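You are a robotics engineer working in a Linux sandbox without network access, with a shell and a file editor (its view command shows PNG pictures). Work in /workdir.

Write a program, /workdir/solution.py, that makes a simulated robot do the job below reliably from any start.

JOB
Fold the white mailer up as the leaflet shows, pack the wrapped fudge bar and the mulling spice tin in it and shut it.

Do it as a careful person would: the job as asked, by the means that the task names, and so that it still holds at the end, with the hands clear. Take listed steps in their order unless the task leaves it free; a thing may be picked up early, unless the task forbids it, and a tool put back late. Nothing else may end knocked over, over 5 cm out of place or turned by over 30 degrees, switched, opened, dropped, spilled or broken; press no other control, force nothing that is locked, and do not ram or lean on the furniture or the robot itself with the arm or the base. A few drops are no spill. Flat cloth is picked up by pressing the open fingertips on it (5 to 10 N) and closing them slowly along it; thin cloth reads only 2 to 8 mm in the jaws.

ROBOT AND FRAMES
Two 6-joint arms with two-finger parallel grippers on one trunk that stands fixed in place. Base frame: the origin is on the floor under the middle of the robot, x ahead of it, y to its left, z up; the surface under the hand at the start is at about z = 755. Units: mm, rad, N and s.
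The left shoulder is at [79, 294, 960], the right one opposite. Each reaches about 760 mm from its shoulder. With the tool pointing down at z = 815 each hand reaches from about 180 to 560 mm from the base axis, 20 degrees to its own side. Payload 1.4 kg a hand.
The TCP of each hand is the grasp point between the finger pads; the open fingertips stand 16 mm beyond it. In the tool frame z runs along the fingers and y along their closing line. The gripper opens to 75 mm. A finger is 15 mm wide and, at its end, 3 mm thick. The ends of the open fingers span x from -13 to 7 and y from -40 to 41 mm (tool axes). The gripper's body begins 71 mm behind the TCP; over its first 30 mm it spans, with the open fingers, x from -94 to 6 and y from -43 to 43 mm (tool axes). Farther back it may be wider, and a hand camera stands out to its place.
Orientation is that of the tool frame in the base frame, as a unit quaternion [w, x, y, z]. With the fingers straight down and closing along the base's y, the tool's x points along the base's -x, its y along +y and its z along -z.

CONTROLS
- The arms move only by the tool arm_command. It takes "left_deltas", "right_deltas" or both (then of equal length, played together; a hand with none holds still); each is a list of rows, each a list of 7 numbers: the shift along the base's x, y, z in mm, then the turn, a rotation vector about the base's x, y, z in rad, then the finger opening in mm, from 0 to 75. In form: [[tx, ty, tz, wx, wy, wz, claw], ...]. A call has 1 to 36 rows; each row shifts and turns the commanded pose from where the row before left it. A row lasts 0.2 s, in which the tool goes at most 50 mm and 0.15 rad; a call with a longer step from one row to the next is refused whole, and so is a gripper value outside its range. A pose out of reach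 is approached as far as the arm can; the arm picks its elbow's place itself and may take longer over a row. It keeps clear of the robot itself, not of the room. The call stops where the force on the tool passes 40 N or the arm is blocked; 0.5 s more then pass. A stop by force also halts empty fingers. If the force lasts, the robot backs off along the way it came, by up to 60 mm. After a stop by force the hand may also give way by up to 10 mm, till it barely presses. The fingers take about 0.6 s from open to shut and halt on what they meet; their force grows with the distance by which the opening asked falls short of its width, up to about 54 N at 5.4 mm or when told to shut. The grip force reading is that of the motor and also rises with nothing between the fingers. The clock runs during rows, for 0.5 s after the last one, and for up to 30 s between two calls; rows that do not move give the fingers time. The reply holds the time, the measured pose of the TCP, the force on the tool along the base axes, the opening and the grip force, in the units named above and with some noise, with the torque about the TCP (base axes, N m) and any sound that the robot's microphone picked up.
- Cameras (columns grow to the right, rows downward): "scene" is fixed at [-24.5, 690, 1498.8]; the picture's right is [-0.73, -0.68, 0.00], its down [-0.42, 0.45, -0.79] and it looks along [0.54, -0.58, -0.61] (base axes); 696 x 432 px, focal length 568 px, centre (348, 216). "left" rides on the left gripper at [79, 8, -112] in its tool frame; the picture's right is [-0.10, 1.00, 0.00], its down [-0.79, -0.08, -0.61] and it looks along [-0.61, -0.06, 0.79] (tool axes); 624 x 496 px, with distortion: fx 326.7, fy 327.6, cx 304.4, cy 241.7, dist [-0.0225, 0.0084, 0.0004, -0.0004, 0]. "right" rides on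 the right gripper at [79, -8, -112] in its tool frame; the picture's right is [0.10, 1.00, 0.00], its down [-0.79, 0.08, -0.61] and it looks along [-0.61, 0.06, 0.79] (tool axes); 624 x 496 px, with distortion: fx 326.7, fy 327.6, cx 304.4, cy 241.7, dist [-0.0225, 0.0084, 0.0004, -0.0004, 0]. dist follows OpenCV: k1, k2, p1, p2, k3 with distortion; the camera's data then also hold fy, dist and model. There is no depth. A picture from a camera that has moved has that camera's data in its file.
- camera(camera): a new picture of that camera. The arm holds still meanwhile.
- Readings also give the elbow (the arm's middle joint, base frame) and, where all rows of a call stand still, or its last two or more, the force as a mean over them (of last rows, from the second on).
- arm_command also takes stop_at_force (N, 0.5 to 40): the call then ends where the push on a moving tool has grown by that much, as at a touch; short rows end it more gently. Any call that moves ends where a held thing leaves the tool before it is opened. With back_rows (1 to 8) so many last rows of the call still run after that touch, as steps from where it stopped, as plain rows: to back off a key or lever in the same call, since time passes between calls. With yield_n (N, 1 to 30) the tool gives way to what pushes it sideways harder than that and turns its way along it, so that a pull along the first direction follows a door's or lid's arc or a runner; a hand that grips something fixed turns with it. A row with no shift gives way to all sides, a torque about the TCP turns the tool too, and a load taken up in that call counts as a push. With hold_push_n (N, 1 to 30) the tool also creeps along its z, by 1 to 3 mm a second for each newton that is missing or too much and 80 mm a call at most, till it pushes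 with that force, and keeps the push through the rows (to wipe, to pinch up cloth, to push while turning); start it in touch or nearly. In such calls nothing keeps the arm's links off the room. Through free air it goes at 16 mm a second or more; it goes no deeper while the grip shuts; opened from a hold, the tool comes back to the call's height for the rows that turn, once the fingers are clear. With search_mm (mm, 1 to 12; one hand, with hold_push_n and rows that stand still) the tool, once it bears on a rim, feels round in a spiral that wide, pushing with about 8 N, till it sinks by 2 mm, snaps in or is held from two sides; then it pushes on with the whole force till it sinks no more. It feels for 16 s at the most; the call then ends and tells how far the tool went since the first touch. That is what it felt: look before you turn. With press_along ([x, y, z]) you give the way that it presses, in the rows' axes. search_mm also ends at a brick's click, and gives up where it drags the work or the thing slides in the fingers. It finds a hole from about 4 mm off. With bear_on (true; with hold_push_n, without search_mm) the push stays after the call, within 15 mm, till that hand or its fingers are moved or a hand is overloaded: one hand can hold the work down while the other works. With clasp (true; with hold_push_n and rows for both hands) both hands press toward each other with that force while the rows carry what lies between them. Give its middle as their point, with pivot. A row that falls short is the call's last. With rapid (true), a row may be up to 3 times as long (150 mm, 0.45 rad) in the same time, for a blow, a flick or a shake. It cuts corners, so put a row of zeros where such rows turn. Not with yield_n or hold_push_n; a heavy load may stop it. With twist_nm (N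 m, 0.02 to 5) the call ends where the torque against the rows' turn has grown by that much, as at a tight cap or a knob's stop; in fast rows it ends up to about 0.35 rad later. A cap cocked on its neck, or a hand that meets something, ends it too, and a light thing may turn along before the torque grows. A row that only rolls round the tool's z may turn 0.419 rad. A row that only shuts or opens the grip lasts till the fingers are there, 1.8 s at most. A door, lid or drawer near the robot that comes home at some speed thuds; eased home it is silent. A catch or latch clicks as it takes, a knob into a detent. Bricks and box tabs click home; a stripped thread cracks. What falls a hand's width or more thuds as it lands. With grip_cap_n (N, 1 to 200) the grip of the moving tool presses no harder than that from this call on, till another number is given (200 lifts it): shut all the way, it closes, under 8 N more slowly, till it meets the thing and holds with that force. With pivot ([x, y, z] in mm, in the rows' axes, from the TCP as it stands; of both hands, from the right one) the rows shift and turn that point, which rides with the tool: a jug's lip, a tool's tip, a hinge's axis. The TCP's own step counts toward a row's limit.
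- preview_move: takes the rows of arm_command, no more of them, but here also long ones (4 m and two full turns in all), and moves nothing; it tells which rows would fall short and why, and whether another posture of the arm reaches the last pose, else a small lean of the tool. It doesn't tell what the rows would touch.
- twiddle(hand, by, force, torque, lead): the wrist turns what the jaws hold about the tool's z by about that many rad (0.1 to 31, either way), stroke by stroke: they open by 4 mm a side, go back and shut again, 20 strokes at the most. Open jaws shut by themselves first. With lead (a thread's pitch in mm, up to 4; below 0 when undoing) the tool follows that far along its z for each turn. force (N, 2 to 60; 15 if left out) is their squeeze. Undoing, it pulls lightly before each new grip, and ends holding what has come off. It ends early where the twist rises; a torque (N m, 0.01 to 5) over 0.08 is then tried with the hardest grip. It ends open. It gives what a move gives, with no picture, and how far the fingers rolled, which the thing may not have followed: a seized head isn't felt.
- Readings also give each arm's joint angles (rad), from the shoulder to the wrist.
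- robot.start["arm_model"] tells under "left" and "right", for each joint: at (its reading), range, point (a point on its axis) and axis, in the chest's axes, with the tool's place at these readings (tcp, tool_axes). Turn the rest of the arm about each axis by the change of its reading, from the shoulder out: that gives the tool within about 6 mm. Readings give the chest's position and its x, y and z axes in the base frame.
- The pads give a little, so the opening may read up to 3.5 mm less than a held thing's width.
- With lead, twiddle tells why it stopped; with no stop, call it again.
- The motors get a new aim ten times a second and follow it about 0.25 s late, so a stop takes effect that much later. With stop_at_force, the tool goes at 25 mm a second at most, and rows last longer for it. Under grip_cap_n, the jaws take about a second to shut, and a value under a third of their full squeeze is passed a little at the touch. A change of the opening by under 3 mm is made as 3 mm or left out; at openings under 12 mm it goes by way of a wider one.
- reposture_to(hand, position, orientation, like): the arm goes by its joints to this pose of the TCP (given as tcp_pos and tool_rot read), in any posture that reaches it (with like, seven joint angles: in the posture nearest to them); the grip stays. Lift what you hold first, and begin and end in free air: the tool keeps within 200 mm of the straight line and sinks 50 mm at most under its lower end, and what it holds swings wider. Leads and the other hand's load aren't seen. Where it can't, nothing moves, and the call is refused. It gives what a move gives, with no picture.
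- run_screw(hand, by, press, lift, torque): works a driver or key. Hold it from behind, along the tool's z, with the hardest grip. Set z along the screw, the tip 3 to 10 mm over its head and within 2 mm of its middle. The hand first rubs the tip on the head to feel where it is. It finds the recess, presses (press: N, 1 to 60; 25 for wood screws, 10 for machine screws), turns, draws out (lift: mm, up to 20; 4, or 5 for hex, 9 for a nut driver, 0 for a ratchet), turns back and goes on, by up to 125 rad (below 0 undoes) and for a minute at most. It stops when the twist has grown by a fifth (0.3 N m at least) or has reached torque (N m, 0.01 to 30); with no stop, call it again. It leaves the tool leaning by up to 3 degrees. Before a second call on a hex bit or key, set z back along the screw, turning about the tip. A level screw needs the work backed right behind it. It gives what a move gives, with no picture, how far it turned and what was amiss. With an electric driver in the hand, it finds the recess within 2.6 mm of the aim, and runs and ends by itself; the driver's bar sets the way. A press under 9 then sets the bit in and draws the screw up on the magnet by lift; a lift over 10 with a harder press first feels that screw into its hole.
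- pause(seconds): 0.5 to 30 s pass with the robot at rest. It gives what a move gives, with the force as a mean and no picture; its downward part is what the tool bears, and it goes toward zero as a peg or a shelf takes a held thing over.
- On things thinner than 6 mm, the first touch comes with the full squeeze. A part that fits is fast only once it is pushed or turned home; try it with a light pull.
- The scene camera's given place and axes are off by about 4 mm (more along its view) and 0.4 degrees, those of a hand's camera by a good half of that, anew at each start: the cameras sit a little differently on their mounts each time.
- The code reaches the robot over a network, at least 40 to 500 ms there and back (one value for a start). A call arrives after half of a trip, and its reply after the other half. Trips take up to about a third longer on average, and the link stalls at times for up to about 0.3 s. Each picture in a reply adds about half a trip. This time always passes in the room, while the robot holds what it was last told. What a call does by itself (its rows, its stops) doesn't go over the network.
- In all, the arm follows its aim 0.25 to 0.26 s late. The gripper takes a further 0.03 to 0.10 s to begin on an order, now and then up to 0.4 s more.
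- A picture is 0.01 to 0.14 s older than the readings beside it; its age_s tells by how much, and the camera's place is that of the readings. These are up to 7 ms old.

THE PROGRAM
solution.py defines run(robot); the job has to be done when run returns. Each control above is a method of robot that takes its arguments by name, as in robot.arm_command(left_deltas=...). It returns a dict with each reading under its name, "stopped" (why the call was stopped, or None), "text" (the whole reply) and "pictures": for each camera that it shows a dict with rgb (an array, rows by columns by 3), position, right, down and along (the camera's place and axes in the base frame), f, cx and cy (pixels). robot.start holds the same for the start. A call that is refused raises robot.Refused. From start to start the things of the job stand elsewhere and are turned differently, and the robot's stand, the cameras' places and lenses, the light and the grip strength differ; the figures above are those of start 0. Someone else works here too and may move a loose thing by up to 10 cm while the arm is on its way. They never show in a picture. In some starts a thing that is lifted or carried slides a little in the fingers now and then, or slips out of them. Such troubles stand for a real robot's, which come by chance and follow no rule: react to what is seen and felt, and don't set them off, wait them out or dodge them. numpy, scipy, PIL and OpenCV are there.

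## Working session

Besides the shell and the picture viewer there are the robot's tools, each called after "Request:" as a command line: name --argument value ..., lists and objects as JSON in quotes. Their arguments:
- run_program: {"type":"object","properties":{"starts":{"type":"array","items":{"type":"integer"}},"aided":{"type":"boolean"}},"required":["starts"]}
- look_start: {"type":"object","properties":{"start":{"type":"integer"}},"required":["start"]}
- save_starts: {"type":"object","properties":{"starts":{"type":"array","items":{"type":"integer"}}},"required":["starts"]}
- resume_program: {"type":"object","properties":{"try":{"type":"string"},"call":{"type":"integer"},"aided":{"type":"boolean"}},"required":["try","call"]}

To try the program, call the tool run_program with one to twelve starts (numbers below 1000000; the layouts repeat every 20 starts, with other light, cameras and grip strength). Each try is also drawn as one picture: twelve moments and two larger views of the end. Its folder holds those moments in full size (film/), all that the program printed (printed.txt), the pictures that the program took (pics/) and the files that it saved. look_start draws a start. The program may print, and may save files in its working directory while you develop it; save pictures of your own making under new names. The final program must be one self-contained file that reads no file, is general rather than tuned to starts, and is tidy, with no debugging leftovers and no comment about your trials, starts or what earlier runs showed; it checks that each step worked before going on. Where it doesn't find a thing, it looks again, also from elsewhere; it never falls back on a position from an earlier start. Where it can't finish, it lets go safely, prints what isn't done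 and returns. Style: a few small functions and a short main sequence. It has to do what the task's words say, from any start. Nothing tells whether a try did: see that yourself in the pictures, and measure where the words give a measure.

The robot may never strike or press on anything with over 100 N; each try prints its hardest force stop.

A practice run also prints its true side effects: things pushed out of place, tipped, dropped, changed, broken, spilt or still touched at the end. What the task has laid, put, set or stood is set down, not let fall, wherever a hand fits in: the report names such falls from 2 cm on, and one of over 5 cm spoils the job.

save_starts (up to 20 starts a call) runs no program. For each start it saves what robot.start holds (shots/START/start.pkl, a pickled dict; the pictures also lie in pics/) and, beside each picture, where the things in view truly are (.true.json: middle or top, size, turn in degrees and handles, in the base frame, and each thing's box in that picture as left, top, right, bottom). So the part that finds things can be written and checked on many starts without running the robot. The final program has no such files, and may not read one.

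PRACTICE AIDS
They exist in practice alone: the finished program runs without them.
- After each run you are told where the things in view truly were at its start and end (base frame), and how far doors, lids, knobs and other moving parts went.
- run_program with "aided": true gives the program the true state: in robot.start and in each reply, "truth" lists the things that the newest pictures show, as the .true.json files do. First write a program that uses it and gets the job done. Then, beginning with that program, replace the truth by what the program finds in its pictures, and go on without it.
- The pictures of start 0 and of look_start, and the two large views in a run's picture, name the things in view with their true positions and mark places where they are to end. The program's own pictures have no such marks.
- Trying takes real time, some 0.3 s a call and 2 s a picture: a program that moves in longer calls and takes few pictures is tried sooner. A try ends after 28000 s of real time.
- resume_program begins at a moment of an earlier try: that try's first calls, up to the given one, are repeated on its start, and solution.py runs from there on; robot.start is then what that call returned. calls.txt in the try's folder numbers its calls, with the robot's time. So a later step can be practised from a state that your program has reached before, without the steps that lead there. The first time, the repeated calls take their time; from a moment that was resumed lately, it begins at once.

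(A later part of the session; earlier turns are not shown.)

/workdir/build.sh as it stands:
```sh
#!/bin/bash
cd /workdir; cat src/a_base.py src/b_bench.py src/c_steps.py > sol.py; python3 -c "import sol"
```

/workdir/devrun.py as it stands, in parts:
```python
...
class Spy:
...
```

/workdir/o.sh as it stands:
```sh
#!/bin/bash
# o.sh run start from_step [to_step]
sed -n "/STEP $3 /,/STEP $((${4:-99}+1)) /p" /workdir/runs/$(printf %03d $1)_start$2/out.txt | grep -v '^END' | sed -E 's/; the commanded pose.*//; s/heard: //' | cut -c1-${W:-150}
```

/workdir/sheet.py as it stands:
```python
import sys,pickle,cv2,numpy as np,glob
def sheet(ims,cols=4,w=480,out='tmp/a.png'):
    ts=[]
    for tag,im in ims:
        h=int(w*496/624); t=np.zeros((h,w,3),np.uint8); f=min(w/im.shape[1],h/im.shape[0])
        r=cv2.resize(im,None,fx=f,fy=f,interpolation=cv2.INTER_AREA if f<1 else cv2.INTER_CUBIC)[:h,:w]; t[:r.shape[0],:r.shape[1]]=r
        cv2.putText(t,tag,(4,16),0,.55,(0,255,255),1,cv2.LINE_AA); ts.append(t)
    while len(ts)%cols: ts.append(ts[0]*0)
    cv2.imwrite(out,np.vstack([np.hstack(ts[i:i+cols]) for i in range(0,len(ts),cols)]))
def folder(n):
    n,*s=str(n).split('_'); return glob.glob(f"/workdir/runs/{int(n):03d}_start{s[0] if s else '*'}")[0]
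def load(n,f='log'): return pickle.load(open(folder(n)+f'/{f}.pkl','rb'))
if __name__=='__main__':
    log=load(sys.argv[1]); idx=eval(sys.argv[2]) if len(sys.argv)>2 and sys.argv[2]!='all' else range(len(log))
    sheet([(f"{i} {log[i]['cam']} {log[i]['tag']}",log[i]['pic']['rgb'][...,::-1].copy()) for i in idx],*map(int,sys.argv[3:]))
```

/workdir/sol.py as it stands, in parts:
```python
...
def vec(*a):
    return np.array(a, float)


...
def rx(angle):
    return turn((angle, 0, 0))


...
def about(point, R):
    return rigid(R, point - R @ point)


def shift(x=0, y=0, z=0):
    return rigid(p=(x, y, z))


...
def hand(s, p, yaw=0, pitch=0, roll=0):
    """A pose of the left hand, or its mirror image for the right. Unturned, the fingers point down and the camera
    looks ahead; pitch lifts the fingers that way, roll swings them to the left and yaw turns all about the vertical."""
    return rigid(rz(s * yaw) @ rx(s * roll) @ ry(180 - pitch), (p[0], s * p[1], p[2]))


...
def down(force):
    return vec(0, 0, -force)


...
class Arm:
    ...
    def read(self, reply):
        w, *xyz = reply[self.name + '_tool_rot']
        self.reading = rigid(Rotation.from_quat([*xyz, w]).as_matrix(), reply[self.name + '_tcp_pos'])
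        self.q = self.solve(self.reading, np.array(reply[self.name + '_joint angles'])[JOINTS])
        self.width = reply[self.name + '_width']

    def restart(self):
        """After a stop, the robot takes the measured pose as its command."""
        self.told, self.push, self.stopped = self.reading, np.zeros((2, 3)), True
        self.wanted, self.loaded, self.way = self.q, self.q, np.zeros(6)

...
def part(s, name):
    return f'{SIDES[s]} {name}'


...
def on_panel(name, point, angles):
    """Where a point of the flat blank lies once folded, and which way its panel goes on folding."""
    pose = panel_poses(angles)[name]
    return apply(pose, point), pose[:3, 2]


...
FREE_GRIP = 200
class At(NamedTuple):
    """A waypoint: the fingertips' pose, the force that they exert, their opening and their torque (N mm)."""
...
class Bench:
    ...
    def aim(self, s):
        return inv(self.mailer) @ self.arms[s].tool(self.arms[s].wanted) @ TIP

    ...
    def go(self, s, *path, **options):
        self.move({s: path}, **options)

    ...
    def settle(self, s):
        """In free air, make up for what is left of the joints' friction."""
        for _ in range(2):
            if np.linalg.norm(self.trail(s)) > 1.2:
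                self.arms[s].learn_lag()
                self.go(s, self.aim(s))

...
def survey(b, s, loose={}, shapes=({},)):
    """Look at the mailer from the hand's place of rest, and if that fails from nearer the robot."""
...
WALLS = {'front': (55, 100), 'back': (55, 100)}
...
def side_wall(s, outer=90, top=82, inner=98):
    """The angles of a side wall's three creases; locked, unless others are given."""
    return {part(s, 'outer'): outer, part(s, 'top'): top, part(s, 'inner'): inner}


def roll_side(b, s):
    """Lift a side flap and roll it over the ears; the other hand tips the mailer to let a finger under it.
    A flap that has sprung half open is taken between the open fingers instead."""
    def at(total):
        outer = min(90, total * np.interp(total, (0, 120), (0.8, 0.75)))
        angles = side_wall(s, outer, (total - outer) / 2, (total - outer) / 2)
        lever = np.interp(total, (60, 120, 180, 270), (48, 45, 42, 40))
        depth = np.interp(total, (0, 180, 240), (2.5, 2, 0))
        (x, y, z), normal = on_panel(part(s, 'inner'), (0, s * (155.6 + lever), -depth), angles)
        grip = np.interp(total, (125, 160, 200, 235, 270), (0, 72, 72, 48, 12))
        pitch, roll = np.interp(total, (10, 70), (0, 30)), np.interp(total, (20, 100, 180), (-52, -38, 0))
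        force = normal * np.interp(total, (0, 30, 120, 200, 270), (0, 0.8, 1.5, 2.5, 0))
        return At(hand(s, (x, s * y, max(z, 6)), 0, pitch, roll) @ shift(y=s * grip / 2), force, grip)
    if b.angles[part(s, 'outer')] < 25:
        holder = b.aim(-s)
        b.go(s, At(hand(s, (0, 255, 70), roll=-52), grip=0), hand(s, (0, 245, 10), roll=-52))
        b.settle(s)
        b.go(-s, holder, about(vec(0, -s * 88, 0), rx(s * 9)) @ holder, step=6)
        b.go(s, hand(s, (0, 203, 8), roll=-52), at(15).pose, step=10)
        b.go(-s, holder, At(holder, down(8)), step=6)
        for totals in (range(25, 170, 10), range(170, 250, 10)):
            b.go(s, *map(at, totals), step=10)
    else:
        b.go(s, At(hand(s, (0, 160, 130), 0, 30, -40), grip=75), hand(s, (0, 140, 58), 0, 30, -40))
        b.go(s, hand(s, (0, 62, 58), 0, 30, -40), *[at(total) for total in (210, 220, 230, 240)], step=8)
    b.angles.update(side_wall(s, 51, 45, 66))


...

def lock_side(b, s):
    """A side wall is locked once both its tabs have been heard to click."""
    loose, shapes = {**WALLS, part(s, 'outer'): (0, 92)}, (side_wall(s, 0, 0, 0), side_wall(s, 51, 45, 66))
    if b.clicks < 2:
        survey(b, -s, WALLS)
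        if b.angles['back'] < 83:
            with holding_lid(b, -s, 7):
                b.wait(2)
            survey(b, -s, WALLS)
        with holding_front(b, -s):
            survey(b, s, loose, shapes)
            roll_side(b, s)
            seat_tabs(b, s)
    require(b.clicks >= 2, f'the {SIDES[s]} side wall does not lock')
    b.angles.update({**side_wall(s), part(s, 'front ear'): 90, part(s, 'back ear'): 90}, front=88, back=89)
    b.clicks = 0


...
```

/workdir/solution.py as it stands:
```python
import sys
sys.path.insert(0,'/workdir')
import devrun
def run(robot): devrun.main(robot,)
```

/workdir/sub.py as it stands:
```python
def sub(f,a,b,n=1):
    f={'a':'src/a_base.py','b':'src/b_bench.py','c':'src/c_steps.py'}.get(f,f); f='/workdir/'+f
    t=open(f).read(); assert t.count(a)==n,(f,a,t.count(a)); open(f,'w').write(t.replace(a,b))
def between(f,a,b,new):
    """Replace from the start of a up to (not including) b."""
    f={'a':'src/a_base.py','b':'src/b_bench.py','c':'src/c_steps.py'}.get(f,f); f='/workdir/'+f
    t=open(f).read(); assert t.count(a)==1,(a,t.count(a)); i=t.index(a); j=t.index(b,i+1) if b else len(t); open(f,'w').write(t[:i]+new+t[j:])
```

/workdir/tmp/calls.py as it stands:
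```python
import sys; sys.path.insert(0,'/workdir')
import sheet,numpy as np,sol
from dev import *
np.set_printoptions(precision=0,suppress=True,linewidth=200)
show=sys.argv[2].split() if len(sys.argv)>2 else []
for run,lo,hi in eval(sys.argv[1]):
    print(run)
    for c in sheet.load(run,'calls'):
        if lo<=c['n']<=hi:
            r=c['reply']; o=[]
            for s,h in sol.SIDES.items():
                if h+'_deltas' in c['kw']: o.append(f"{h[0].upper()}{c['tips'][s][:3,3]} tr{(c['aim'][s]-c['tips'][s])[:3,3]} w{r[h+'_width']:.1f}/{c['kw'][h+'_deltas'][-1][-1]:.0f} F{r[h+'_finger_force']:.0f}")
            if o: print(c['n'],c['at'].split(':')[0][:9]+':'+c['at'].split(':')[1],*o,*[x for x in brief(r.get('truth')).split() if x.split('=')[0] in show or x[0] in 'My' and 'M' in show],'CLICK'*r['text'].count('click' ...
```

```bash
cd /workdir; cat devrun.py | head -90; cat mk.sh; sed -n 215,228p src/a_base.py; for t in 65_107 66_120 69_175; do d=$(python3 -c "import sheet;print(sheet.folder('$t'))"); grep -A8 "STOP.*seat_tabs.*40 N" $d/out.txt | cut -c1-150; done
```

```text
"""Development wrapper round sol.py: logs estimates against the truth, keeps pictures and checkpoints."""
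import sys,pickle,glob,copy,traceback,inspect,time
sys.path.insert(0,'/workdir')
import numpy as np, sol
from sheet import folder
from dev import things,angles_of,ab,brief
np.set_printoptions(precision=0,suppress=True,linewidth=200)
def where():
    f=inspect.currentframe()
    while f:
        if f.f_code.co_filename.endswith('sol.py') and f.f_code.co_name not in('go','move','play','grip','approach','park','survey','look','sight','settle','wait','steer'): return f'{f.f_code.co_name}:{f.f_lineno}'
        f=f.f_back
def state(b): return copy.deepcopy({k:v for k,v in b.__dict__.items() if k!='robot'})
class Spy:
    def __init__(s,robot,n=0): s._r=robot; s.start=robot.start; s.Refused=robot.Refused; s.n=n; s.log=[]; s.calls=[]; s.last=robot.start; s.truth=robot.start.get('truth'); s.bench=None
    def __getattr__(s,name):
        def f(**kw):
            r=getattr(s._r,name)(**kw); s.n+=1; w=where()
            if r.get('truth'): s.truth=r['truth']
            if name=='camera':
                p=r['pictures'][kw['camera']]
                s.log.append(dict(tag=f'{s.n} {w}',cam=kw['camera'],pic=p,truth=r.get('truth'),state=state(s.bench)))
            else:
                s.last=r; s.calls.append(dict(n=s.n,at=w,kw=kw,reply={k:v for k,v in r.items() if k not in('pictures',)}))
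                if r.get('stopped'): print('  STOP',s.n,w,r['stopped'][:90])
                for l in r['text'].split('\n'):
                    if any(k in l.lower() for k in('heard','short','reach')): print('  TEXT',s.n,w,l[-100:])
            return r
        return f
FIT=[]; CHEAT=[]
def true_place(t):
    m=[x for x in things(t) if x['name']=='white mailer']
    return sol.rigid(sol.rz(m[0]['yaw']+90),(*m[0]['centre'][:2],sol.TABLE)) if m else None
def cheat(b,s,loose,sight):
    """True angles; the place from the picture, begun at the true one plus the last offset."""
    view=b.look(s); t=b.robot.truth; b.angles={**b.angles,**angles_of(t)}; P=true_place(t); look=b.look; arm=b.arms[s]; bias=arm.bias
    first=not hasattr(b,'off')
    if P is not None and not first: b.mailer=b.off@P
    G=b.mailer; b.look=lambda s: view
    sp=sol.search_place; sol.search_place=lambda view,camera,angles,span: sp(view,camera,angles,16)
    try:
        sight(b,s,{})
        if not first and (sol.distance(b.mailer,G)>11 or abs(sol.yaw_of(sol.inv(G)@b.mailer))>4): FIT.append('FAR'); b.mailer=G; arm.bias=bias
        elif P is not None: b.off=sol.shift(*(b.mailer-P)[:3,3])
    except sol.Stuck: FIT.append('NONE')
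    finally: del b.look; sol.search_place=sp
    return view
def hook():
    fit,sight,spot,hear,cal=sol.fit_mailer,sol.Bench.sight,sol.spot,sol.Bench.hear,sol.calibrate
    def fit2(*a,**k): r=fit(*a,**k); FIT.append(f'{r[2]:.2f}'); return r
    def sight2(b,s,loose,*a,**k):
        del FIT[:]; old=b.mailer
        try: return cheat(b,s,loose,sight) if CHEAT else sight(b,s,loose,*a,**k)
        finally:
            t=b.robot.truth; A=angles_of(t); m=[x for x in things(t) if x['name']=='white mailer']; L=b.robot.log[-1]; L.update(loose=loose,after=state(b))
            d=sol.inv(old)@b.mailer
            e=f"err{b.mailer[0,3]-m[0]['centre'][0]:.0f},{b.mailer[1,3]-m[0]['centre'][1]:.0f},{sol.yaw_of(b.mailer)-m[0]['yaw']-90:.0f}" if m else ''
            off=[k for k in sol.PANELS if k in loose or (k in A and abs(A[k]-b.angles[k])>12)]
            print(f" #{len(b.robot.log)-1} {b.robot.n} {where()} {'LR'[s<0]} {' '.join(FIT)} M{b.mailer[0,3]:.0f},{b.mailer[1,3]:.0f},{sol.yaw_of(b.mailer):.0f} d{d[0,3]:.0f},{d[1,3]:.0f} {e} h{b.arms[s].bias[2]:.0f}",*[f"{ab(k)}{'=' if k in loose else '!'}{b.angles[k]:.0f}"+(f'/{A[k]:.0f}' if k in A else '') for k in off])
    def spot2(view,item,*a,**k):
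        r=spot(view,item,*a,**k); b=B[0]; T=[x for x in things(b.robot.truth) if item.name in x['name']]; b.robot.log[-1].update(spot=(item.name,a,r,view.pose))
        print(f" #{len(b.robot.log)-1} {b.robot.n} {where()} {item.name}",None if r is None else f'{r[:3,3]} y{sol.yaw_of(r):.0f}','true',*[f"{np.array(x['centre'])} y{x['yaw']} t{x.get('tilt')}" for x in T]); return r
    def hear2(b,r):
        hear(b,r); c=b.robot.calls[-1]; c.update(tips={s:b.tips(s) for s in sol.SIDES},aim={s:b.aim(s) for s in sol.SIDES},push={s:b.arms[s].push for s in sol.SIDES})
    def cal2(b,s): r=cal(b,s); len(s)==8 and print(' calib',*FIT,f'rms {r:.2f}',np.degrees([a.offsets for a in b.arms.values()]).round(1).tolist(),*[a.bias for a in b.arms.values()],b.mailer[:2,3]); return r
    ea=sol.ear_angle
    def ea2(v,m,a,n): r=ea(v,m,a,n); print('     ear',r,'true',angles_of(B[0].robot.truth).get(n)); return r
    sol.ear_angle=ea2
    sol.fit_mailer,sol.Bench.sight,sol.spot,sol.Bench.hear,sol.calibrate=fit2,sight2,spot2,hear2,cal2
B=[]
def film(names,rows,cams):
    """Cut the moves of these functions into short calls, with a picture after each."""
    play=sol.Bench.play
    def play2(b,aims,**o):
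        w=where()
        if w.split(':')[0] not in names or getattr(b,'_in',0): return play(b,aims,**o)
        n=len(next(iter(aims.values()))); k=-(-n//rows); cuts=np.linspace(0,n,k+1).round().astype(int)
        for i,j in zip(cuts,cuts[1:]):
            b._in=1
            try: play(b,{s:a[i:j] for s,a in aims.items()},**o)
            finally: b._in=0
            for c in cams: b.robot.camera(camera=sol.SIDES[{'own':1,'other':-1}[c]*list(aims)[0]] if c in('own','other') else c)
            print(f"   ~{len(b.robot.log)-len(cams)} {w}",*[f"{'LR'[s<0]}{b.aim(s)[:3,3]} tr{b.trail(s)} w{b.arms[s].width:.0f}/{b.arms[s].grip:.0f}" for s in aims],'|',' '.join(x for x in brief(b.robot.truth).split() if not SHOW or any(x.startswith(p) for p in SHOW)))
    sol.Bench.play=play2
SHOW=[]
def main(robot,resume=None,until=99,tries=None,snap=(),rows=6,cams=('scene',),show='',cheating=False,steps=0):
    """resume: (run, step number)"""
    out=sys.stdout; sys.stdout=open('out.txt','w',buffering=1); hook(); film(snap,rows,cams); SHOW[:]=show.split(); CHEAT[:]=[1]*cheating; first=0; t0=time.time()
    if resume:
        cks=[(r[1],*pickle.load(open(folder(r[0])+f'/ck_{r[1]}.pkl','rb'))) for r in ([resume] if isinstance(resume,tuple) else resume)]
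#!/bin/bash
# mk.sh "kwargs": dev solution.py round the current sol.py
cd /workdir; ./build.sh; printf "import sys\nsys.path.insert(0,'/workdir')\nimport devrun\ndef run(robot): devrun.main(robot,$1)\n" > solution.py
            miss = self.wanted - self.q
            way = np.where(np.abs(miss) > 1e-3, np.sign(miss), self.way)
            self.lag, self.way = np.clip(self.lag + np.where(way == self.way, 0.8, 0.4) * miss, -0.015, 0.015), way

    def hand_parts(self):
        fingers = [part * (1, s, 1) + (0, s * self.width / 2, 0) for s in SIDES for part in FINGER_PARTS]
        load = [LOAD] if self.grip == 0 and self.width > 30 else []
        return [apply(self.tool(self.q), part) for part in fingers + [HAND_BODY] + load]


# ---------------------------------------------------------------- pictures

IMAGE_WEIGHT = 0.3

  STOP 292 seat_tabs:1086 stopped in row 3 (left hand): the force on the tool passed its limit at 40 N (the readings
Trouble: stopped in row 3 (left hand): the force on the tool passed its limit at 40 N (the readings are from after the stop); the commanded pose is no
 #47 300 lock_side:1101 L 0.38 0.73 M356,6,-3 d-28,11 err5,1,-1 h3 front=87/88 back=87/88 LI!52/97
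 #48 302 lock_side:1101 L 0.78 0.81 M357,6,-3 d1,0 err6,1,-1 h3 front=87/88 back=87/88 LI!52/97
 #49 310 lock_side:1103 R 0.70 0.76 M382,-7,-0 d-3,-7 err5,-4,-0 h1 front=88/88 back=87/88 LI!52/97 RO=49
  TEXT 316 seat_tabs:1090 heard: click, click
 #50 319 lock_side:1110 R 0.79 0.79 M382,-9,-0 d0,-2 err5,-5,-0 h0 front=89/89 back=89/90 LI!52/97 RO=90 RI=54/98
STEP 10 pack the fudge bar call 321 t692 real1127
 #51 323 pack:1251 L 0.72 0.73 M383,-5,-0 d1,4 err6,-1,-0 h2 LI!52/97 RI!54/98
  STOP 360 seat_tabs:1109 stopped in row 2 (right hand): the force on the tool passed its limit at 40 N (the reading
Trouble: stopped in row 2 (right hand): the force on the tool passed its limit at 40 N (the readings are from after the stop); the commanded pose is n
 #56 368 lock_side:1123 L 0.70 0.69 M386,-5,-0 d2,1 err-1,2,1 h-0 front=88/89 back=89/89 RO!51/90 RT!45/86
 #57 376 lock_side:1125 R 0.62 0.65 M373,-4,0 d-12,-4 err-6,-2,0 h4 front=90/90 back=88/90 RO=52 RT!45/86 RI!66/93
 #58 397 lock_side:1132 R 0.94 M374,-7,-1 d1,-3 err-3,-1,0 h4 front=89/89 back=88/90 RO=88 RT!45/86 RI=97/93
STEP 10 pack the fudge bar call 399 t867 real1803
 #59 401 pack:1277 L 0.80 0.80 M377,-4,-1 d2,3 err-1,3,0 h0
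 #60 403 look_inside:1150 L 0.66 0.67 M376,-6,-1 d-1,-2 err-2,1,0 h-1
 #60 403 look_inside:1151 fudge bar None true [578. 449. 764.] y-136.0 t0
  STOP 282 seat_tabs:1127 stopped in row 2 (left hand): the force on the tool passed its limit at 40 N (the readings
Trouble: stopped in row 2 (left hand): the force on the tool passed its limit at 40 N (the readings are from after the stop); the commanded pose is no
STEP 11 lock the right side wall call 288 t594 real1301
 #45 290 lock_side:1134 L 0.71 0.73 0.73 0.73 M383,-2,1 d-6,-3 err-6,-3,-0 h1 front=87/88 back=88/88
 #46 298 lock_side:1140 R 0.74 0.73 0.62 0.64 0.73 0.73 0.65 0.69 M383,-5,0 d-2,-5 err-5,-4,-1 h1 front=85/89 back=87/88 RO=1
  TEXT 313 seat_tabs:1124 heard: click, click
STEP 12 pack the fudge bar call 316 t654 real1512
 #47 318 pack:1328 L 0.76 0.76 M383,-4,-0 d0,1 err-4,1,-0 h-1
 #48 320 look_inside:1164 L 0.72 0.72 0.73 0.72 M381,-7,-1 d-2,-3 err-6,-2,-1 h-2 front=89/89 lid=-0/-1
```

```bash
cd /workdir; sed -n 90,130p devrun.py; cat sub.py; grep -n "^def locate" -A48 src/a_base.py
```

```text
        cks=[(r[1],*pickle.load(open(folder(r[0])+f'/ck_{r[1]}.pkl','rb'))) for r in ([resume] if isinstance(resume,tuple) else resume)]
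        first,n,st=min(cks,key=lambda c:sum(np.abs(a.reading[:3,3]-robot.start[a.name+'_tcp_pos']).sum() for a in c[2]['arms'].values()))
        if steps: until=first+steps-1
        for a in st['arms'].values():
            if hasattr(a,'rising'): a.lag=np.zeros(6); a.way=2.*a.rising-1; del a.rising
        b=sol.Bench.__new__(sol.Bench); b.first_place=sol.WORK_PLACE; b.__dict__.update(st); b.robot=spy=Spy(robot,n)
    else: spy=Spy(robot); b=sol.Bench(spy)
    spy.bench=b; B.append(b); res='all done'
    try:
        for k,(what,step) in list(enumerate(sol.STEPS))[first:until+1]:
            pickle.dump((spy.n,state(b)),open(f'ck_{k}.pkl','wb')); print(f"STEP {k} {what} call {spy.n} t{spy.last['time_s']:.0f} real{time.time()-t0:.0f}")
            if not sol.attempt(b,step,**({'tries':tries} if tries else {})): res=f'FAILED {k} {what}'; break
        else: pickle.dump((spy.n,state(b)),open(f'ck_{k+1}.pkl','wb'))
    except Exception: traceback.print_exc(file=sys.stdout); res='CRASH'
    print('END',res,spy.n,brief(spy.truth)); pickle.dump(spy.log,open('log.pkl','wb')); pickle.dump(spy.calls,open('calls.pkl','wb')); sys.stdout=out; print(res)
def sub(f,a,b,n=1):
    f={'a':'src/a_base.py','b':'src/b_bench.py','c':'src/c_steps.py'}.get(f,f); f='/workdir/'+f
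    t=open(f).read(); assert t.count(a)==n,(f,a,t.count(a)); open(f,'w').write(t.replace(a,b))
def between(f,a,b,new):
    """Replace from the start of a up to (not including) b."""
    f={'a':'src/a_base.py','b':'src/b_bench.py','c':'src/c_steps.py'}.get(f,f); f='/workdir/'+f
    t=open(f).read(); assert t.count(a)==1,(a,t.count(a)); i=t.index(a); j=t.index(b,i+1) if b else len(t); open(f,'w').write(t[:i]+new+t[j:])
513:def locate(view, mailer, shapes, loose, doubt=1):
514-    """The camera's pose in the mailer's frame and the creases' angles, beginning with each of the shapes that it may
515-    have. The search widens till the picture agrees."""
516-    guess, fits = inv(mailer) @ view.pose, []
517-    for span, enough in ((0, 0.82), (32, 0.65), (128, 0.5)):
518-        for angles in shapes:
519-            camera = search_place(view, guess, angles, span)[1] if span else guess
520-            fits.append(fit_mailer(view, camera, angles, loose, doubt))
521-            if loose:
522-                camera = fits[-1][0]
523-                fits.append(fit_mailer(view, camera, search_angles(view, camera, angles, loose), loose, doubt))
524-        *best, agreement = max(fits, key=lambda fit: fit[2])
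525-        if agreement > enough:
526-            return best
527-    raise Stuck('the mailer is not in sight')
528-
529-
530-def ear_angle(view, mailer, angles, name):
531-    """An ear is white on white but for the cut edge at its top: the angle at which the picture shows that best."""
532-    top = np.flatnonzero((EDGE_PANEL == list(PANELS).index(name)) & (EDGE_CREASE == 0) & (np.abs(EDGES[:, 0, 0]) > 99))
533-
534-    def support(angle):
535-        offset, weight, _ = view.steps(apply(inv(view.pose) @ mailer, folded(top, {**angles, name: angle})), 4, 1)
536-        return np.max(weight * (np.abs(offset) < 1.5), 1).mean()
537-    return max(range(-20, 121, 2), key=support)
538-
539-
540-# ---------------------------------------------------------------- the things to pack
541-
542-class Item(NamedTuple):
543-    """A flat thing with a white label on top; tint is the step in hues from the label to its rim."""
544-    name: str
545-    side: int
546-    size: tuple
547-    label: tuple
548-    tint: tuple
549-
550-
551-FUDGE = Item('fudge bar', LEFT, (92, 46, 18), (59.5, 36), (-0.19, 0.2, 0.32))
552-TIN = Item('spice tin', RIGHT, (81, 49, 18), (57.5, 34.5), (-0.3, -0.38, 0.24))
553-
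554-
555-def hues(rgb):
556-    """Brightness, red against green and green against blue, such that a change of light adds the same to all pixels."""
557-    return np.log(np.float32(rgb) + 6) @ np.float32([(0, 1, 0), (0.4, -1, 1), (0, 0, -1)])
558-
559-
560-def search_label(view, item, middle, span):
561-    """Where round middle the item lies level: how many sides of its label match (up to 4), and its pose."""
```

```bash
cd /workdir; python3 - <<'EOF'
from sub import *
between('c','def roll_side(b, s):','def lock_side(b, s):','''def rolling(s, total):
    """One fingertip on a side flap that is rolled up by a total angle; later the other one backs the outer wall."""
    outer = min(90, total * np.interp(total, (0, 120), (0.8, 0.75)))
    angles = side_wall(s, outer, (total - outer) / 2, (total - outer) / 2)
    lever = np.interp(total, (60, 120, 180, 270), (48, 45, 42, 40))
    depth = np.interp(total, (0, 180, 240), (2.5, 2, 0))
    (x, y, z), normal = on_panel(part(s, 'inner'), (0, s * (155.6 + lever), -depth), angles)
    grip = np.interp(total, (125, 160, 200, 235, 270), (0, 72, 72, 48, 12))
    pitch, roll = np.interp(total, (10, 70), (0, 30)), np.interp(total, (20, 100, 180), (-52, -38, 0))
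    force = normal * np.interp(total, (0, 30, 120, 200, 270), (0, 0.8, 1.5, 2.5, 0))
    return At(hand(s, (x, s * y, max(z, 6)), 0, pitch, roll) @ shift(y=s * grip / 2), force, grip)


def roll_side(b, s):
    """Lift a flat side flap and roll it over the ears; the other hand tips the mailer to let a finger under it."""
    holder = b.aim(-s)
    b.go(s, At(hand(s, (0, 255, 70), roll=-52), grip=0), hand(s, (0, 245, 19), roll=-52))
    b.settle(s)
    b.go(-s, holder, about(vec(0, -s * 88, 0), rx(s * 9)) @ holder, step=6)
    b.go(s, hand(s, (0, 212, 19), roll=-52), rolling(s, 15).pose, step=10)
    b.go(-s, holder, At(holder, down(8)), step=6)
    for totals in (range(25, 170, 10), range(170, 250, 10)):
        b.go(s, *[rolling(s, total) for total in totals], step=10)


def gather_side(b, s):
    """Roll a flap that has sprung half open: one fingertip sets the outer wall upright, the other swings down."""
    def at(y, z, roll=-55, grip=75, force=0):
        return At(hand(s, (0, y, z), 0, 30, roll) @ shift(y=-s * grip / 2), (0, -s * force, 0), grip)
    b.go(s, at(225, 90), at(210, 24))
    b.settle(s)
    b.go(s, at(145, 24), at(118, 32, force=1), at(88, 40, -52, 72, 3.5), step=8)
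    b.go(s, at(88, 42, -32, 52, 3), at(89, 38, -10, 44, 2), rolling(s, 240), step=5)


def seat_tabs(b, s):
    """Squeeze the double wall shut while lifting it, then stroke it down till both its tabs have clicked home."""
    def at(z, y=85.3, force=0, grip=None):
        return At(hand(s, (0, y, z), 0, 30), down(force), grip)
    holder = At(b.aim(-s), down(8))
    b.go(s, at(32, 82, grip=30), at(36, 84, grip=22), step=2)
    for squeeze in (5, 8, 4, 10, 6):
        try:
            b.go(s, *[at(36, grip=15)] * 2, at(41), *[at(43, grip=0)] * 3, step=2, grip_cap_n=FREE_GRIP)
            if not 6.5 < b.arms[s].width < 20:
                break
            b.go(s, *[at(40)] * 3, grip_cap_n=squeeze)
            b.go(s, at(26, force=4 + 1.5 * squeeze), step=2)
        except Stuck:
            b.go(-s, holder)  # a jolt has stopped both arms, and the holding one has lost its push
        if b.clicks >= 2:
            break
    clear = at(28, grip=np.clip(b.arms[s].width + 21, 30, 75))
    b.go(s, *[clear] * 4, at(100), hand(s, (-30, 130, 150), -40, 30), grip_cap_n=FREE_GRIP)


''')
sub('c','''            roll_side(b, s)
            seat_tabs(b, s)
''','''            sprung = min(b.angles[part(s, 'outer')], b.angles[part(s, 'top')]) > 15
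            (gather_side if sprung else roll_side)(b, s)
            b.angles.update(shapes[1])
            seat_tabs(b, s)
''')
sub('devrun.py',"cheating=False,steps=0):","cheating=False,steps=0,mid=False):")
sub('devrun.py',"b.robot=spy=Spy(robot,n)\n","""b.robot=spy=Spy(robot,n)
        if mid:
            for a in b.arms.values(): a.read(robot.start); a.grip=round(a.width); a.restart()
            b.angles.update(sol.side_wall(-1,51,45,66))
""")
EOF
./mk.sh "resume=[('70_162',11)],steps=1,mid=True,snap=('gather_side',),rows=4,cams=('scene',),show='M RO RT RI'"; awk 'length>120' sol.py; sed -n '305,312p;378,383p' runs/070_start162/calls.txt | cut -c1-120
```

```text
305 661.4 s arm_command
306 662.7 s arm_command
307 664.1 s arm_command
308 666.3 s arm_command
309 670.1 s arm_command
310 671.0 s arm_command
311 671.3 s camera
312 673.9 s arm_command
378 818.5 s arm_command
379 820.7 s arm_command
380 823.3 s arm_command
381 824.2 s arm_command
382 824.5 s camera
383 828.6 s arm_command
```

Request:
resume_program --try "070_start162" --call 309 --aided true

```text
start 162: the program ran to its end; ended at 735 s after 47 calls; force stops 2, the hardest at 40 N; side effects: none; picture: runs/071_start162/film.png
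truly, at the start (base frame, mm): white mailer middle [275.0, -70.0, 756.0], turned -90.0 degrees; wrapped fudge bar middle [381.0, 311.0, 764.0], turned -159.0 degrees; white mailer inside top [279.0, -70.0, 758.0], turned -90.0 degrees; mulling spice tin middle [403.0, -379.0, 764.0], turned -94.0 degrees; white mailer right back ear middle [358.0, -179.0, 756.0], turned to 0.0 degrees (shut 90.0, open 0.0); white mailer right outer wall middle [275.0, -189.0, 756.0], turned to -0.0 degrees (shut 90.0, open 0.0); white mailer right wall top middle [275.0, -223.0, 756.0], turned to 0.0 degrees (shut 90.0, open 0.0); white mailer right inner wall middle [275.0, -256.0, 756.0], turned to 0.0 degrees (shut 90.0, open 0.0); white mailer right lid wing middle [443.0, -169.0, 756.0], turned to 0.0 degrees (shut 90.0, open 0.0); white mailer back wall middle [360.0, -70.0, 756.0], turned to -0.0 degrees (shut 90.0, open 0.0); white mailer right front ear middle [192.0, -179.0, 756.0], turned to -0.0 degrees (shut 90.0, open 0.0); white mailer lid middle [442.0, -70.0, 756.0], turned to -0.0 degrees (shut 90.0, open 0.0); white mailer front wall middle [191.0, -70.0, 756.0], turned to 0.0 degrees (shut 90.0, open 0.0); white mailer tuck flap middle [522.0, -70.0, 756.0], turned to -0.0 degrees (shut 90.0, open 0.0); white mailer left back ear middle [358.0, 39.0, 756.0], turned to 0.0 degrees (shut 90.0, open 0.0); white mailer left lid wing middle [443.0, 29.0, 756.0], turned to 0.0 degrees (shut 90.0, open 0.0)
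truly, at the end (base frame, mm): white mailer middle [372.0, -11.0, 756.0], turned -90.0 degrees; wrapped fudge bar middle [381.0, 311.0, 764.0], turned -159.0 degrees; white mailer inside top [376.0, -11.0, 758.0], turned -90.0 degrees; mulling spice tin middle [403.0, -379.0, 764.0], turned -94.0 degrees; white mailer right lid wing middle [427.0, -110.0, 870.0], turned to -0.5 degrees (shut 90.0, open 0.0); white mailer right wall top middle [372.0, -96.0, 818.0], turned to 82.4 degrees (shut 90.0, open 0.0); white mailer left lid wing middle [428.0, 89.0, 870.0], turned to -0.9 degrees (shut 90.0, open 0.0); white mailer right front ear middle [341.0, -96.0, 786.0], turned to 89.5 degrees (shut 90.0, open 0.0); white mailer right outer wall middle [372.0, -99.0, 787.0], turned to 89.6 degrees (shut 90.0, open 0.0); white mailer right inner wall middle [372.0, -92.0, 788.0], turned to 97.4 degrees (shut 90.0, open 0.0); white mailer right back ear middle [402.0, -96.0, 786.0], turned to 89.5 degrees (shut 90.0, open 0.0); white mailer left wall top middle [372.0, 75.0, 818.0], turned to 81.7 degrees (shut 90.0, open 0.0); white mailer tuck flap middle [429.0, -11.0, 949.0], turned to -0.6 degrees (shut 90.0, open 0.0); white mailer lid middle [428.0, -11.0, 870.0], turned to -0.1 degrees (shut 90.0, open 0.0); white mailer front wall middle [318.0, -10.0, 787.0], turned to 89.1 degrees (shut 90.0, open 0.0); white mailer left outer wall middle [372.0, 78.0, 787.0], turned to 89.6 degrees (shut 90.0, open 0.0)
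truly, parts that move: white mailer right back ear turns from 90 (shut) to 0 (open) degrees: 0 at the start, -29 to 160.1 on the way, 89.5 at the end; white mailer right outer wall turns from 90 (shut) to 0 (open) degrees: -0 at the start, -1.6 to 90.4 on the way, 89.6 at the end; white mailer right wall top turns from 90 (shut) to 0 (open) degrees: 0 at the start, -1.1 to 98.1 on the way, 82.4 at the end; white mailer right inner wall turns from 90 (shut) to 0 (open) degrees: 0 at the start, 0 to 111.3 on the way, 97.4 at the end; white mailer right lid wing turns from 90 (shut) to 0 (open) degrees: 0 at the start, -0.5 to 0.1 on the way, -0.5 at the end; white mailer back wall turns from 90 (shut) to 0 (open) degrees: -0 at the start, -0.1 to 148.6 on the way, 89.3 at the end; white mailer right front ear turns from 90 (shut) to 0 (open) degrees: -0 at the start, -27.8 to 154.5 on the way, 89.5 at the end; white mailer lid turns from 90 (shut) to 0 (open) degrees: -0 at the start, -1.7 to 5.5 on the way, -0.1 at the end
all done
```

```bash
cd /workdir; cut -c1-170 runs/071_start162/out.txt; python3 tmp/calls.py "[('71_162',335,360)]" "M RO RT RI" | cut -c1-150 | grep seat
```

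```text
STEP 11 lock the right side wall call 284 t670 real0
 #0 286 lock_side:1176 L 0.32 0.42 0.75 0.75 M359,-7,0 d-23,-8 err11,10,0 h2 front=86/88 back=87/88
 #1 288 lock_side:1176 L 0.78 0.78 0.79 0.78 M357,-8,-0 d-2,-1 err9,9,-0 h1 front=86/88 back=87/88
 #2 296 lock_side:1182 R 0.51 0.71 0.70 0.71 0.46 0.70 0.70 0.71 M380,2,0 d-5,2 err9,10,0 h3 front=88/89 back=87/88 RO=49
   ~3 gather_side:1145 R[  -5. -214.  188.] tr[-1.  1. -0.] w75/75 | M371,-8,1 RI=64
   ~4 gather_side:1145 R[  -4. -212.  173.] tr[-1.  1.  2.] w75/75 | M371,-8,1 RI=64
   ~5 gather_side:1145 R[  -3. -210.  159.] tr[-2.  1. -0.] w75/75 | M371,-8,1 RT=52
   ~6 gather_side:1145 R[  -1. -207.  140.] tr[-0.  1.  1.] w75/75 | M371,-8,1 RT=52
   ~7 gather_side:1145 R[  -0. -203.  121.] tr[-0.  0.  2.] w75/75 | M371,-8,1 RI=64 RT=52
   ~8 gather_side:1145 R[  -0. -188.   55.] tr[ 0. -0.  0.] w75/75 | M371,-8,1 RI=64 RO=51 RT=52
   ~9 gather_side:1147 R[  -0. -167.   55.] tr[1. 0. 2.] w75/75 | M371,-8,1 RI=64 RO=51 RT=52
   ~10 gather_side:1147 R[  -0. -138.   55.] tr[1. 0. 2.] w75/75 | M371,-8,1 RI=64 RO=51 RT=52
   ~11 gather_side:1147 R[  -0. -117.   57.] tr[-0.  0.  1.] w75/75 | M371,-8,1 RI=64 RO=51 RT=52
   ~12 gather_side:1147 R[ -0. -89.  64.] tr[-0. -1. -2.] w72/72 | M371,-8,1 RI=64 RO=62 RT=52
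   ~13 gather_side:1147 R[ -0. -66.  68.] tr[-1.  2. -1.] w72/72 | M371,-8,0 RI=64 RO=90 RT=52
   ~14 gather_side:1148 R[ -0. -66.  56.] tr[-2.  0. -0.] w52/52 | M372,-7,1 RI=64 RO=90 RT=52
   ~15 gather_side:1148 R[ -0. -67.  42.] tr[-3. -1. -2.] w44/44 | M372,-7,1 RI=68 RO=90 RT=57
   ~16 gather_side:1148 R[ -0. -82.  30.] tr[-3. -1. -1.] w43/43 | M372,-7,1 RI=89 RO=87 RT=62
  TEXT 328 seat_tabs:1163 heard: click, click
END all done 331 M372,-11,0 y0 t0 back=89 flap=-1 front=89 LO=90 LT=82 LW=-1 RBE=90 RFE=90 RI=97 RO=90 RT=82
```

Request:
resume_program --try "070_start162" --call 380 --aided true

```text
start 162: the program ran to its end; ended at 951 s after 79 calls; force stops 0; side effects: none; picture: runs/072_start162/film.png
truly, at the start (base frame, mm): white mailer middle [275.0, -70.0, 756.0], turned -90.0 degrees; wrapped fudge bar middle [381.0, 311.0, 764.0], turned -159.0 degrees; white mailer inside top [279.0, -70.0, 758.0], turned -90.0 degrees; mulling spice tin middle [403.0, -379.0, 764.0], turned -94.0 degrees; white mailer right back ear middle [358.0, -179.0, 756.0], turned to 0.0 degrees (shut 90.0, open 0.0); white mailer right outer wall middle [275.0, -189.0, 756.0], turned to -0.0 degrees (shut 90.0, open 0.0); white mailer right wall top middle [275.0, -223.0, 756.0], turned to 0.0 degrees (shut 90.0, open 0.0); white mailer right inner wall middle [275.0, -256.0, 756.0], turned to 0.0 degrees (shut 90.0, open 0.0); white mailer right lid wing middle [443.0, -169.0, 756.0], turned to 0.0 degrees (shut 90.0, open 0.0); white mailer back wall middle [360.0, -70.0, 756.0], turned to -0.0 degrees (shut 90.0, open 0.0); white mailer right front ear middle [192.0, -179.0, 756.0], turned to -0.0 degrees (shut 90.0, open 0.0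); white mailer lid middle [442.0, -70.0, 756.0], turned to -0.0 degrees (shut 90.0, open 0.0); white mailer front wall middle [191.0, -70.0, 756.0], turned to 0.0 degrees (shut 90.0, open 0.0); white mailer tuck flap middle [522.0, -70.0, 756.0], turned to -0.0 degrees (shut 90.0, open 0.0); white mailer left back ear middle [358.0, 39.0, 756.0], turned to 0.0 degrees (shut 90.0, open 0.0); white mailer left lid wing middle [443.0, 29.0, 756.0], turned to 0.0 degrees (shut 90.0, open 0.0)
truly, at the end (base frame, mm): white mailer middle [376.0, -12.0, 756.0], turned -91.0 degrees; wrapped fudge bar middle [381.0, 311.0, 764.0], turned -159.0 degrees; white mailer inside top [380.0, -12.0, 758.0], turned -91.0 degrees; mulling spice tin middle [403.0, -379.0, 764.0], turned -94.0 degrees; white mailer right lid wing middle [431.0, -112.0, 870.0], turned to -0.9 degrees (shut 90.0, open 0.0); white mailer right wall top middle [374.0, -97.0, 818.0], turned to 80.6 degrees (shut 90.0, open 0.0); white mailer left lid wing middle [433.0, 86.0, 870.0], turned to -0.8 degrees (shut 90.0, open 0.0); white mailer right front ear middle [344.0, -97.0, 786.0], turned to 89.5 degrees (shut 90.0, open 0.0); white mailer right outer wall middle [374.0, -101.0, 787.0], turned to 89.6 degrees (shut 90.0, open 0.0); white mailer right inner wall middle [375.0, -94.0, 789.0], turned to 98.6 degrees (shut 90.0, open 0.0); white mailer right back ear middle [405.0, -98.0, 786.0], turned to 89.5 degrees (shut 90.0, open 0.0); white mailer left wall top middle [377.0, 73.0, 818.0], turned to 81.3 degrees (shut 90.0, open 0.0); white mailer tuck flap middle [434.0, -13.0, 949.0], turned to -1.2 degrees (shut 90.0, open 0.0); white mailer lid middle [432.0, -13.0, 870.0], turned to -0.8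 degrees (shut 90.0, open 0.0); white mailer left outer wall middle [377.0, 76.0, 787.0], turned to 89.6 degrees (shut 90.0, open 0.0); white mailer left inner wall middle [376.0, 69.0, 789.0], turned to 97.9 degrees (shut 90.0, open 0.0)
truly, parts that move: white mailer right back ear turns from 90 (shut) to 0 (open) degrees: 0 at the start, 0 to 90.8 on the way, 89.5 at the end; white mailer right outer wall turns from 90 (shut) to 0 (open) degrees: -0 at the start, -0 to 90.4 on the way, 89.6 at the end; white mailer right wall top turns from 90 (shut) to 0 (open) degrees: 0 at the start, 0 to 82.3 on the way, 80.6 at the end; white mailer right inner wall turns from 90 (shut) to 0 (open) degrees: 0 at the start, 0 to 112.5 on the way, 98.6 at the end; white mailer right lid wing turns from 90 (shut) to 0 (open) degrees: 0 at the start, -1 to 0 on the way, -0.9 at the end; white mailer back wall turns from 90 (shut) to 0 (open) degrees: -0 at the start, -0 to 89.2 on the way, 89.2 at the end; white mailer right front ear turns from 90 (shut) to 0 (open) degrees: -0 at the start, -0 to 91.1 on the way, 89.5 at the end; white mailer lid turns from 90 (shut) to 0 (open) degrees: -0 at the start, -1 to -0 on the way, -0.8 at the end
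all done
```

```bash
cd /workdir; cut -c1-170 runs/072_start162/out.txt; python3 tmp/calls.py "[('72_162',300,370)]" "M RO RT RI" | cut -c1-150 | grep "seat\|roll"
```

```text
STEP 11 lock the right side wall call 284 t823 real0
 #0 286 lock_side:1176 L 0.70 0.70 0.70 0.70 M383,2,-0 d1,1 err10,11,-0 h1 front=89/90 back=88/88 RO!51/30 RI!66/28
 #1 294 lock_side:1182 R 0.58 0.71 0.56 0.71 0.41 0.47 0.46 0.51 M384,-5,0 d-1,-5 err9,6,1 h0 front=88/90 back=88/88 RO=61
Trouble: the right side wall does not lock
 #2 313 lock_side:1176 L 0.65 0.65 0.65 0.65 M384,0,-0 d0,5 err11,11,-0 h0 front=89/89 back=88/88 RO!51/30 RI!66/25
 #3 321 lock_side:1182 R 0.55 0.67 0.54 0.73 0.37 0.40 0.40 0.49 M383,-3,1 d-2,-3 err7,8,1 h1 front=88/90 back=87/88 RO=27
   ~4 gather_side:1145 R[  -8. -210.  187.] tr[-1.  0.  2.] w75/75 | M376,-11,2 RI=25
   ~5 gather_side:1145 R[  -6. -209.  173.] tr[-1. -1.  0.] w75/75 | M376,-11,2 RI=25
   ~6 gather_side:1145 R[  -5. -207.  158.] tr[-1.  0. -0.] w75/75 | M376,-11,2 RI=25
   ~7 gather_side:1145 R[  -2. -205.  140.] tr[-2. -0. -0.] w75/75 | M376,-12,2 RI=25 RT=34
   ~8 gather_side:1145 R[  -0. -203.  121.] tr[-1. -0.  1.] w75/75 | M376,-12,2 RI=25 RT=34
   ~9 gather_side:1145 R[  -0. -188.   55.] tr[ 1. -1.  0.] w75/75 | M376,-12,2 RI=25 RO=30 RT=34
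   ~10 gather_side:1146 R[  -0. -188.   55.] tr[-2.  0.  0.] w75/75 | M376,-12,2 RI=25 RO=30 RT=34
   ~11 gather_side:1146 R[  -0. -188.   55.] tr[-1.  1. -1.] w75/75 | M376,-12,2 RI=25 RO=30 RT=34
   ~12 gather_side:1147 R[  -0. -167.   55.] tr[ 1. -1. -0.] w75/75 | M376,-12,2 RI=25 RO=32 RT=34
   ~13 gather_side:1147 R[  -0. -138.   55.] tr[-0. -0.  0.] w75/75 | M376,-12,2 RI=29 RO=48 RT=40
   ~14 gather_side:1147 R[  -0. -117.   57.] tr[-0. -0. -1.] w75/75 | M376,-12,2 RI=32 RO=59 RT=44
   ~15 gather_side:1147 R[ -0. -89.  64.] tr[-1. -3. -4.] w72/72 | M376,-12,2 RI=38 RO=64 RT=47
   ~16 gather_side:1147 R[ -0. -66.  68.] tr[-2.  0. -2.] w72/72 | M376,-12,1 RI=30 RO=90 RT=40
   ~17 gather_side:1148 R[ -0. -66.  56.] tr[-2. -2. -3.] w52/52 | M376,-11,1 RI=39 RO=90 RT=51
   ~18 gather_side:1148 R[ -0. -67.  42.] tr[-3. -2. -5.] w42/44 | M376,-11,1 RI=55 RO=90 RT=65
   ~19 gather_side:1148 R[ -0. -82.  30.] tr[-5. -6. -5.] w42/43 | M376,-11,1 RI=78 RO=87 RT=67
  TEXT 360 seat_tabs:1163 heard: click, click
END all done 363 M376,-12,0 y-1 t0 back=89 flap=-1 front=89 LI=98 LO=90 LT=81 LW=-1 lid=-1 RBE=90 RFE=90 RI=99 RO=90 RT=81 RW=-1
300 roll_side:1136 L[-55.  51.  42.] tr[ 1. -4.  4.] w2.6/0 F58 M373,-9,2 y0 RI=28 RO=30 RT=38  
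301 roll_side:1138 R[ -4. -80.  72.] tr[ 4. -0.  5.] w71.7/72 F0 M373,-9,2 y0 RI=28 RO=29 RT=37  
302 roll_side:1138 R[ -4. -89.  26.] tr[4. 7. 4.] w43.0/43 F0 M373,-9,2 y0 RI=25 RO=30 RT=34  
303 seat_tabs:1156 R[ -0. -84.  35.] tr[ 0. -0.  1.] w21.9/22 F0 M373,-9,2 y0 RI=25 RO=30 RT=34  
304 seat_tabs:1159 R[ -1. -83.  40.] tr[ 1. -2.  3.] w1.9/0 F58 M373,-10,2 y-1 RI=25 RO=30 RT=34  
305 seat_tabs:1169 R[ -29. -129.  152.] tr[-1. -1. -2.] w29.9/30 F0 M373,-10,2 y-1 RI=25 RT=34  
354 seat_tabs:1156 R[  4. -81.  37.] tr[-4. -3. -1.] w20.6/22 F1 M376,-11,1 y0 RI=84 RO=88 RT=77  
355 seat_tabs:1159 R[  2. -84.  40.] tr[-2. -1.  3.] w8.5/0 F50 M376,-11,3 y0 RI=112 RO=90 RT=68  
356 seat_tabs:1162 R[  1. -85.  40.] tr[-1. -0.  0.] w9.0/0 F9 M376,-12,3 y0 RI=112 RO=90 RT=68  
357 seat_tabs:1163 R[  0. -85.  23.] tr[-0. -0.  3.] w9.5/0 F8 M376,-12,0 y-1 RI=101 RO=90 RT=80  
358 seat_tabs:1159 R[  3. -86.  42.] tr[-3.  0.  1.] w8.7/0 F58 M376,-12,1 y-1 RI=103 RO=90 RT=77  
359 seat_tabs:1162 R[  3. -85.  41.] tr[-3. -0. -1.] w9.4/0 F10 M376,-12,1 y-1 RI=103 RO=90 RT=77  
360 seat_tabs:1163 R[ -2. -86.  20.] tr[2. 1. 6.] w9.4/0 F10 M376,-12,0 y-1 RI=98 RO=90 RT=82 CLICKCLICK 
361 seat_tabs:1169 R[ -29. -129.  150.] tr[-1. -1. -0.] w30.3/30 F0 M376,-12,1 y-1 RT=81  
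```

```bash
cd /workdir; python3 - <<'EOF'
from sub import *
sub('c','''    loose, shapes = {**WALLS, part(s, 'outer'): (0, 92)}, (side_wall(s, 0, 0, 0), side_wall(s, 51, 45, 66))
''','''    outer, top = part(s, 'outer'), part(s, 'top')
    flat, curled, half_open = side_wall(s, 0, 0, 0), side_wall(s, 30, 33, 25), side_wall(s, 51, 45, 66)
''')
sub('c','''            survey(b, s, loose, shapes)
            sprung = min(b.angles[part(s, 'outer')], b.angles[part(s, 'top')]) > 15
            (gather_side if sprung else roll_side)(b, s)
            b.angles.update(shapes[1])
''','''            survey(b, s, {**WALLS, outer: (0, 92)}, (flat, curled, half_open) if b.angles[top] > 15 else (flat,))
            roll = gather_side if min(b.angles[outer], b.angles[top]) > 15 else roll_side
            b.angles.update(half_open)
            roll(b, s)
''')
EOF
./build.sh; awk 'length>120' sol.py; python3 -m pyflakes sol.py 2>/dev/null; python3 fake.py r 2 7 2>&1 | tail -5; for s in 181 194; do ./o.sh 70 $s 4 4 | cut -c1-170; done
```

```text
start 2 calls 333 rows 2079
  limits; find_mailer:823R J4:4
start 7 calls 324 rows 2023
  limits
STEP 4 fold the front wall up call 74 t133 real290
 #17 76 fold_front:989 L 0.87 0.87 M315,31,0 d0,-0 err1,0,0 h1 front=0/-0 back=47/47
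 #18 79 drag:894 L 0.91 0.91 M315,30,-0 d-0,-1 err1,-1,-0 h0 back=47/47
 #19 85 drag:894 L 0.73 0.92 M406,2,1 d9,2 err2,1,1 h0 back=42/42
 #20 88 peel:925 L 0.92 M405,2,1 d-1,-0 err1,1,1 h-2
 #21 100 fold_front:994 L 0.89 0.89 M404,3,0 d-1,2 err0,2,1 h1 front=10/9 back=41/42
 #22 119 fold_front:1010 L 0.24 0.24 0.82 0.89 M444,-2,-10 d40,-5 err2,3,0 h2 front=15/16 back=41/41 LFE=1/0 RFE=-1/0
 #23 121 fold_front:1010 L 0.88 0.89 M443,-1,-10 d-2,0 err1,4,0 h1 front=18/16 back=40/41 LFE=-1/0 RFE=-2/0
Trouble: the front wall does not stand
 #24 125 fold_front:989 L 0.87 0.87 M443,-1,-10 d0,0 err1,4,0 h0 front=18/16 back=41/41
 #25 144 fold_front:1010 L 0.85 0.84 M443,-3,-10 d-0,-1 err1,2,1 h1 front=88/88 back=41/41 LFE=-12/-13 RFE=-8/-13
STEP 5 fold the back wall up call 144 t263 real593
STEP 4 fold the front wall up call 84 t173 real382
 #19 86 fold_front:989 L 0.86 0.86 M310,27,-1 d1,1 err-3,2,1 h1 front=1/-0 back=47/47
 #20 89 drag:894 L 0.87 0.86 M308,25,-1 d-3,-2 err-5,-0,1 h0 back=47/46
 #21 95 drag:894 L 0.79 0.89 M406,-1,1 d9,-1 err-5,-0,0 h0 back=42/42
 #22 98 peel:925 L 0.89 M405,0,2 d-0,2 err-6,1,1 h-2
 #23 110 fold_front:994 L 0.86 0.87 M408,2,1 d3,2 err-4,3,1 h0 front=4/4 back=41/42
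Trouble: the front wall stays flat
 #24 114 fold_front:989 L 0.84 0.83 M409,2,1 d1,0 err-3,3,1 h1 front=4/4 back=41/42
 #25 117 drag:894 L 0.80 0.80 0.80 0.80 M406,-1,1 d-3,-3 err-6,-0,1 h1 back=41/42
 #26 120 peel:925 L 0.90 M406,1,1 d0,2 err-6,2,1 h-2
  STOP 127 peel:931 stopped in row 3 (left hand): the held thing left the tool
 #27 134 fold_front:994 L 0.83 0.83 M410,2,1 d4,1 err-4,3,2 h-0 front=13/12 back=40/41
 #28 153 fold_front:1010 L 0.81 0.81 0.80 0.80 M413,2,-0 d3,0 err-4,3,1 h1 front=88/88 back=40/41 LFE=-12/-13 RFE=-13/-13
STEP 5 fold the back wall up call 153 t307 real683
```

```bash
cd /workdir; cp -r src src_073; cp sol.py solution.py; grep -n "^import\|^from" solution.py; grep -n "open(\|pickle\|truth" solution.py
```

```text
7:import copy
8:import re
9:from contextlib import contextmanager, suppress
10:from functools import partial
11:from typing import NamedTuple
13:import cv2
14:import numpy as np
15:from scipy.optimize import least_squares
16:from scipy.spatial.transform import Rotation
```

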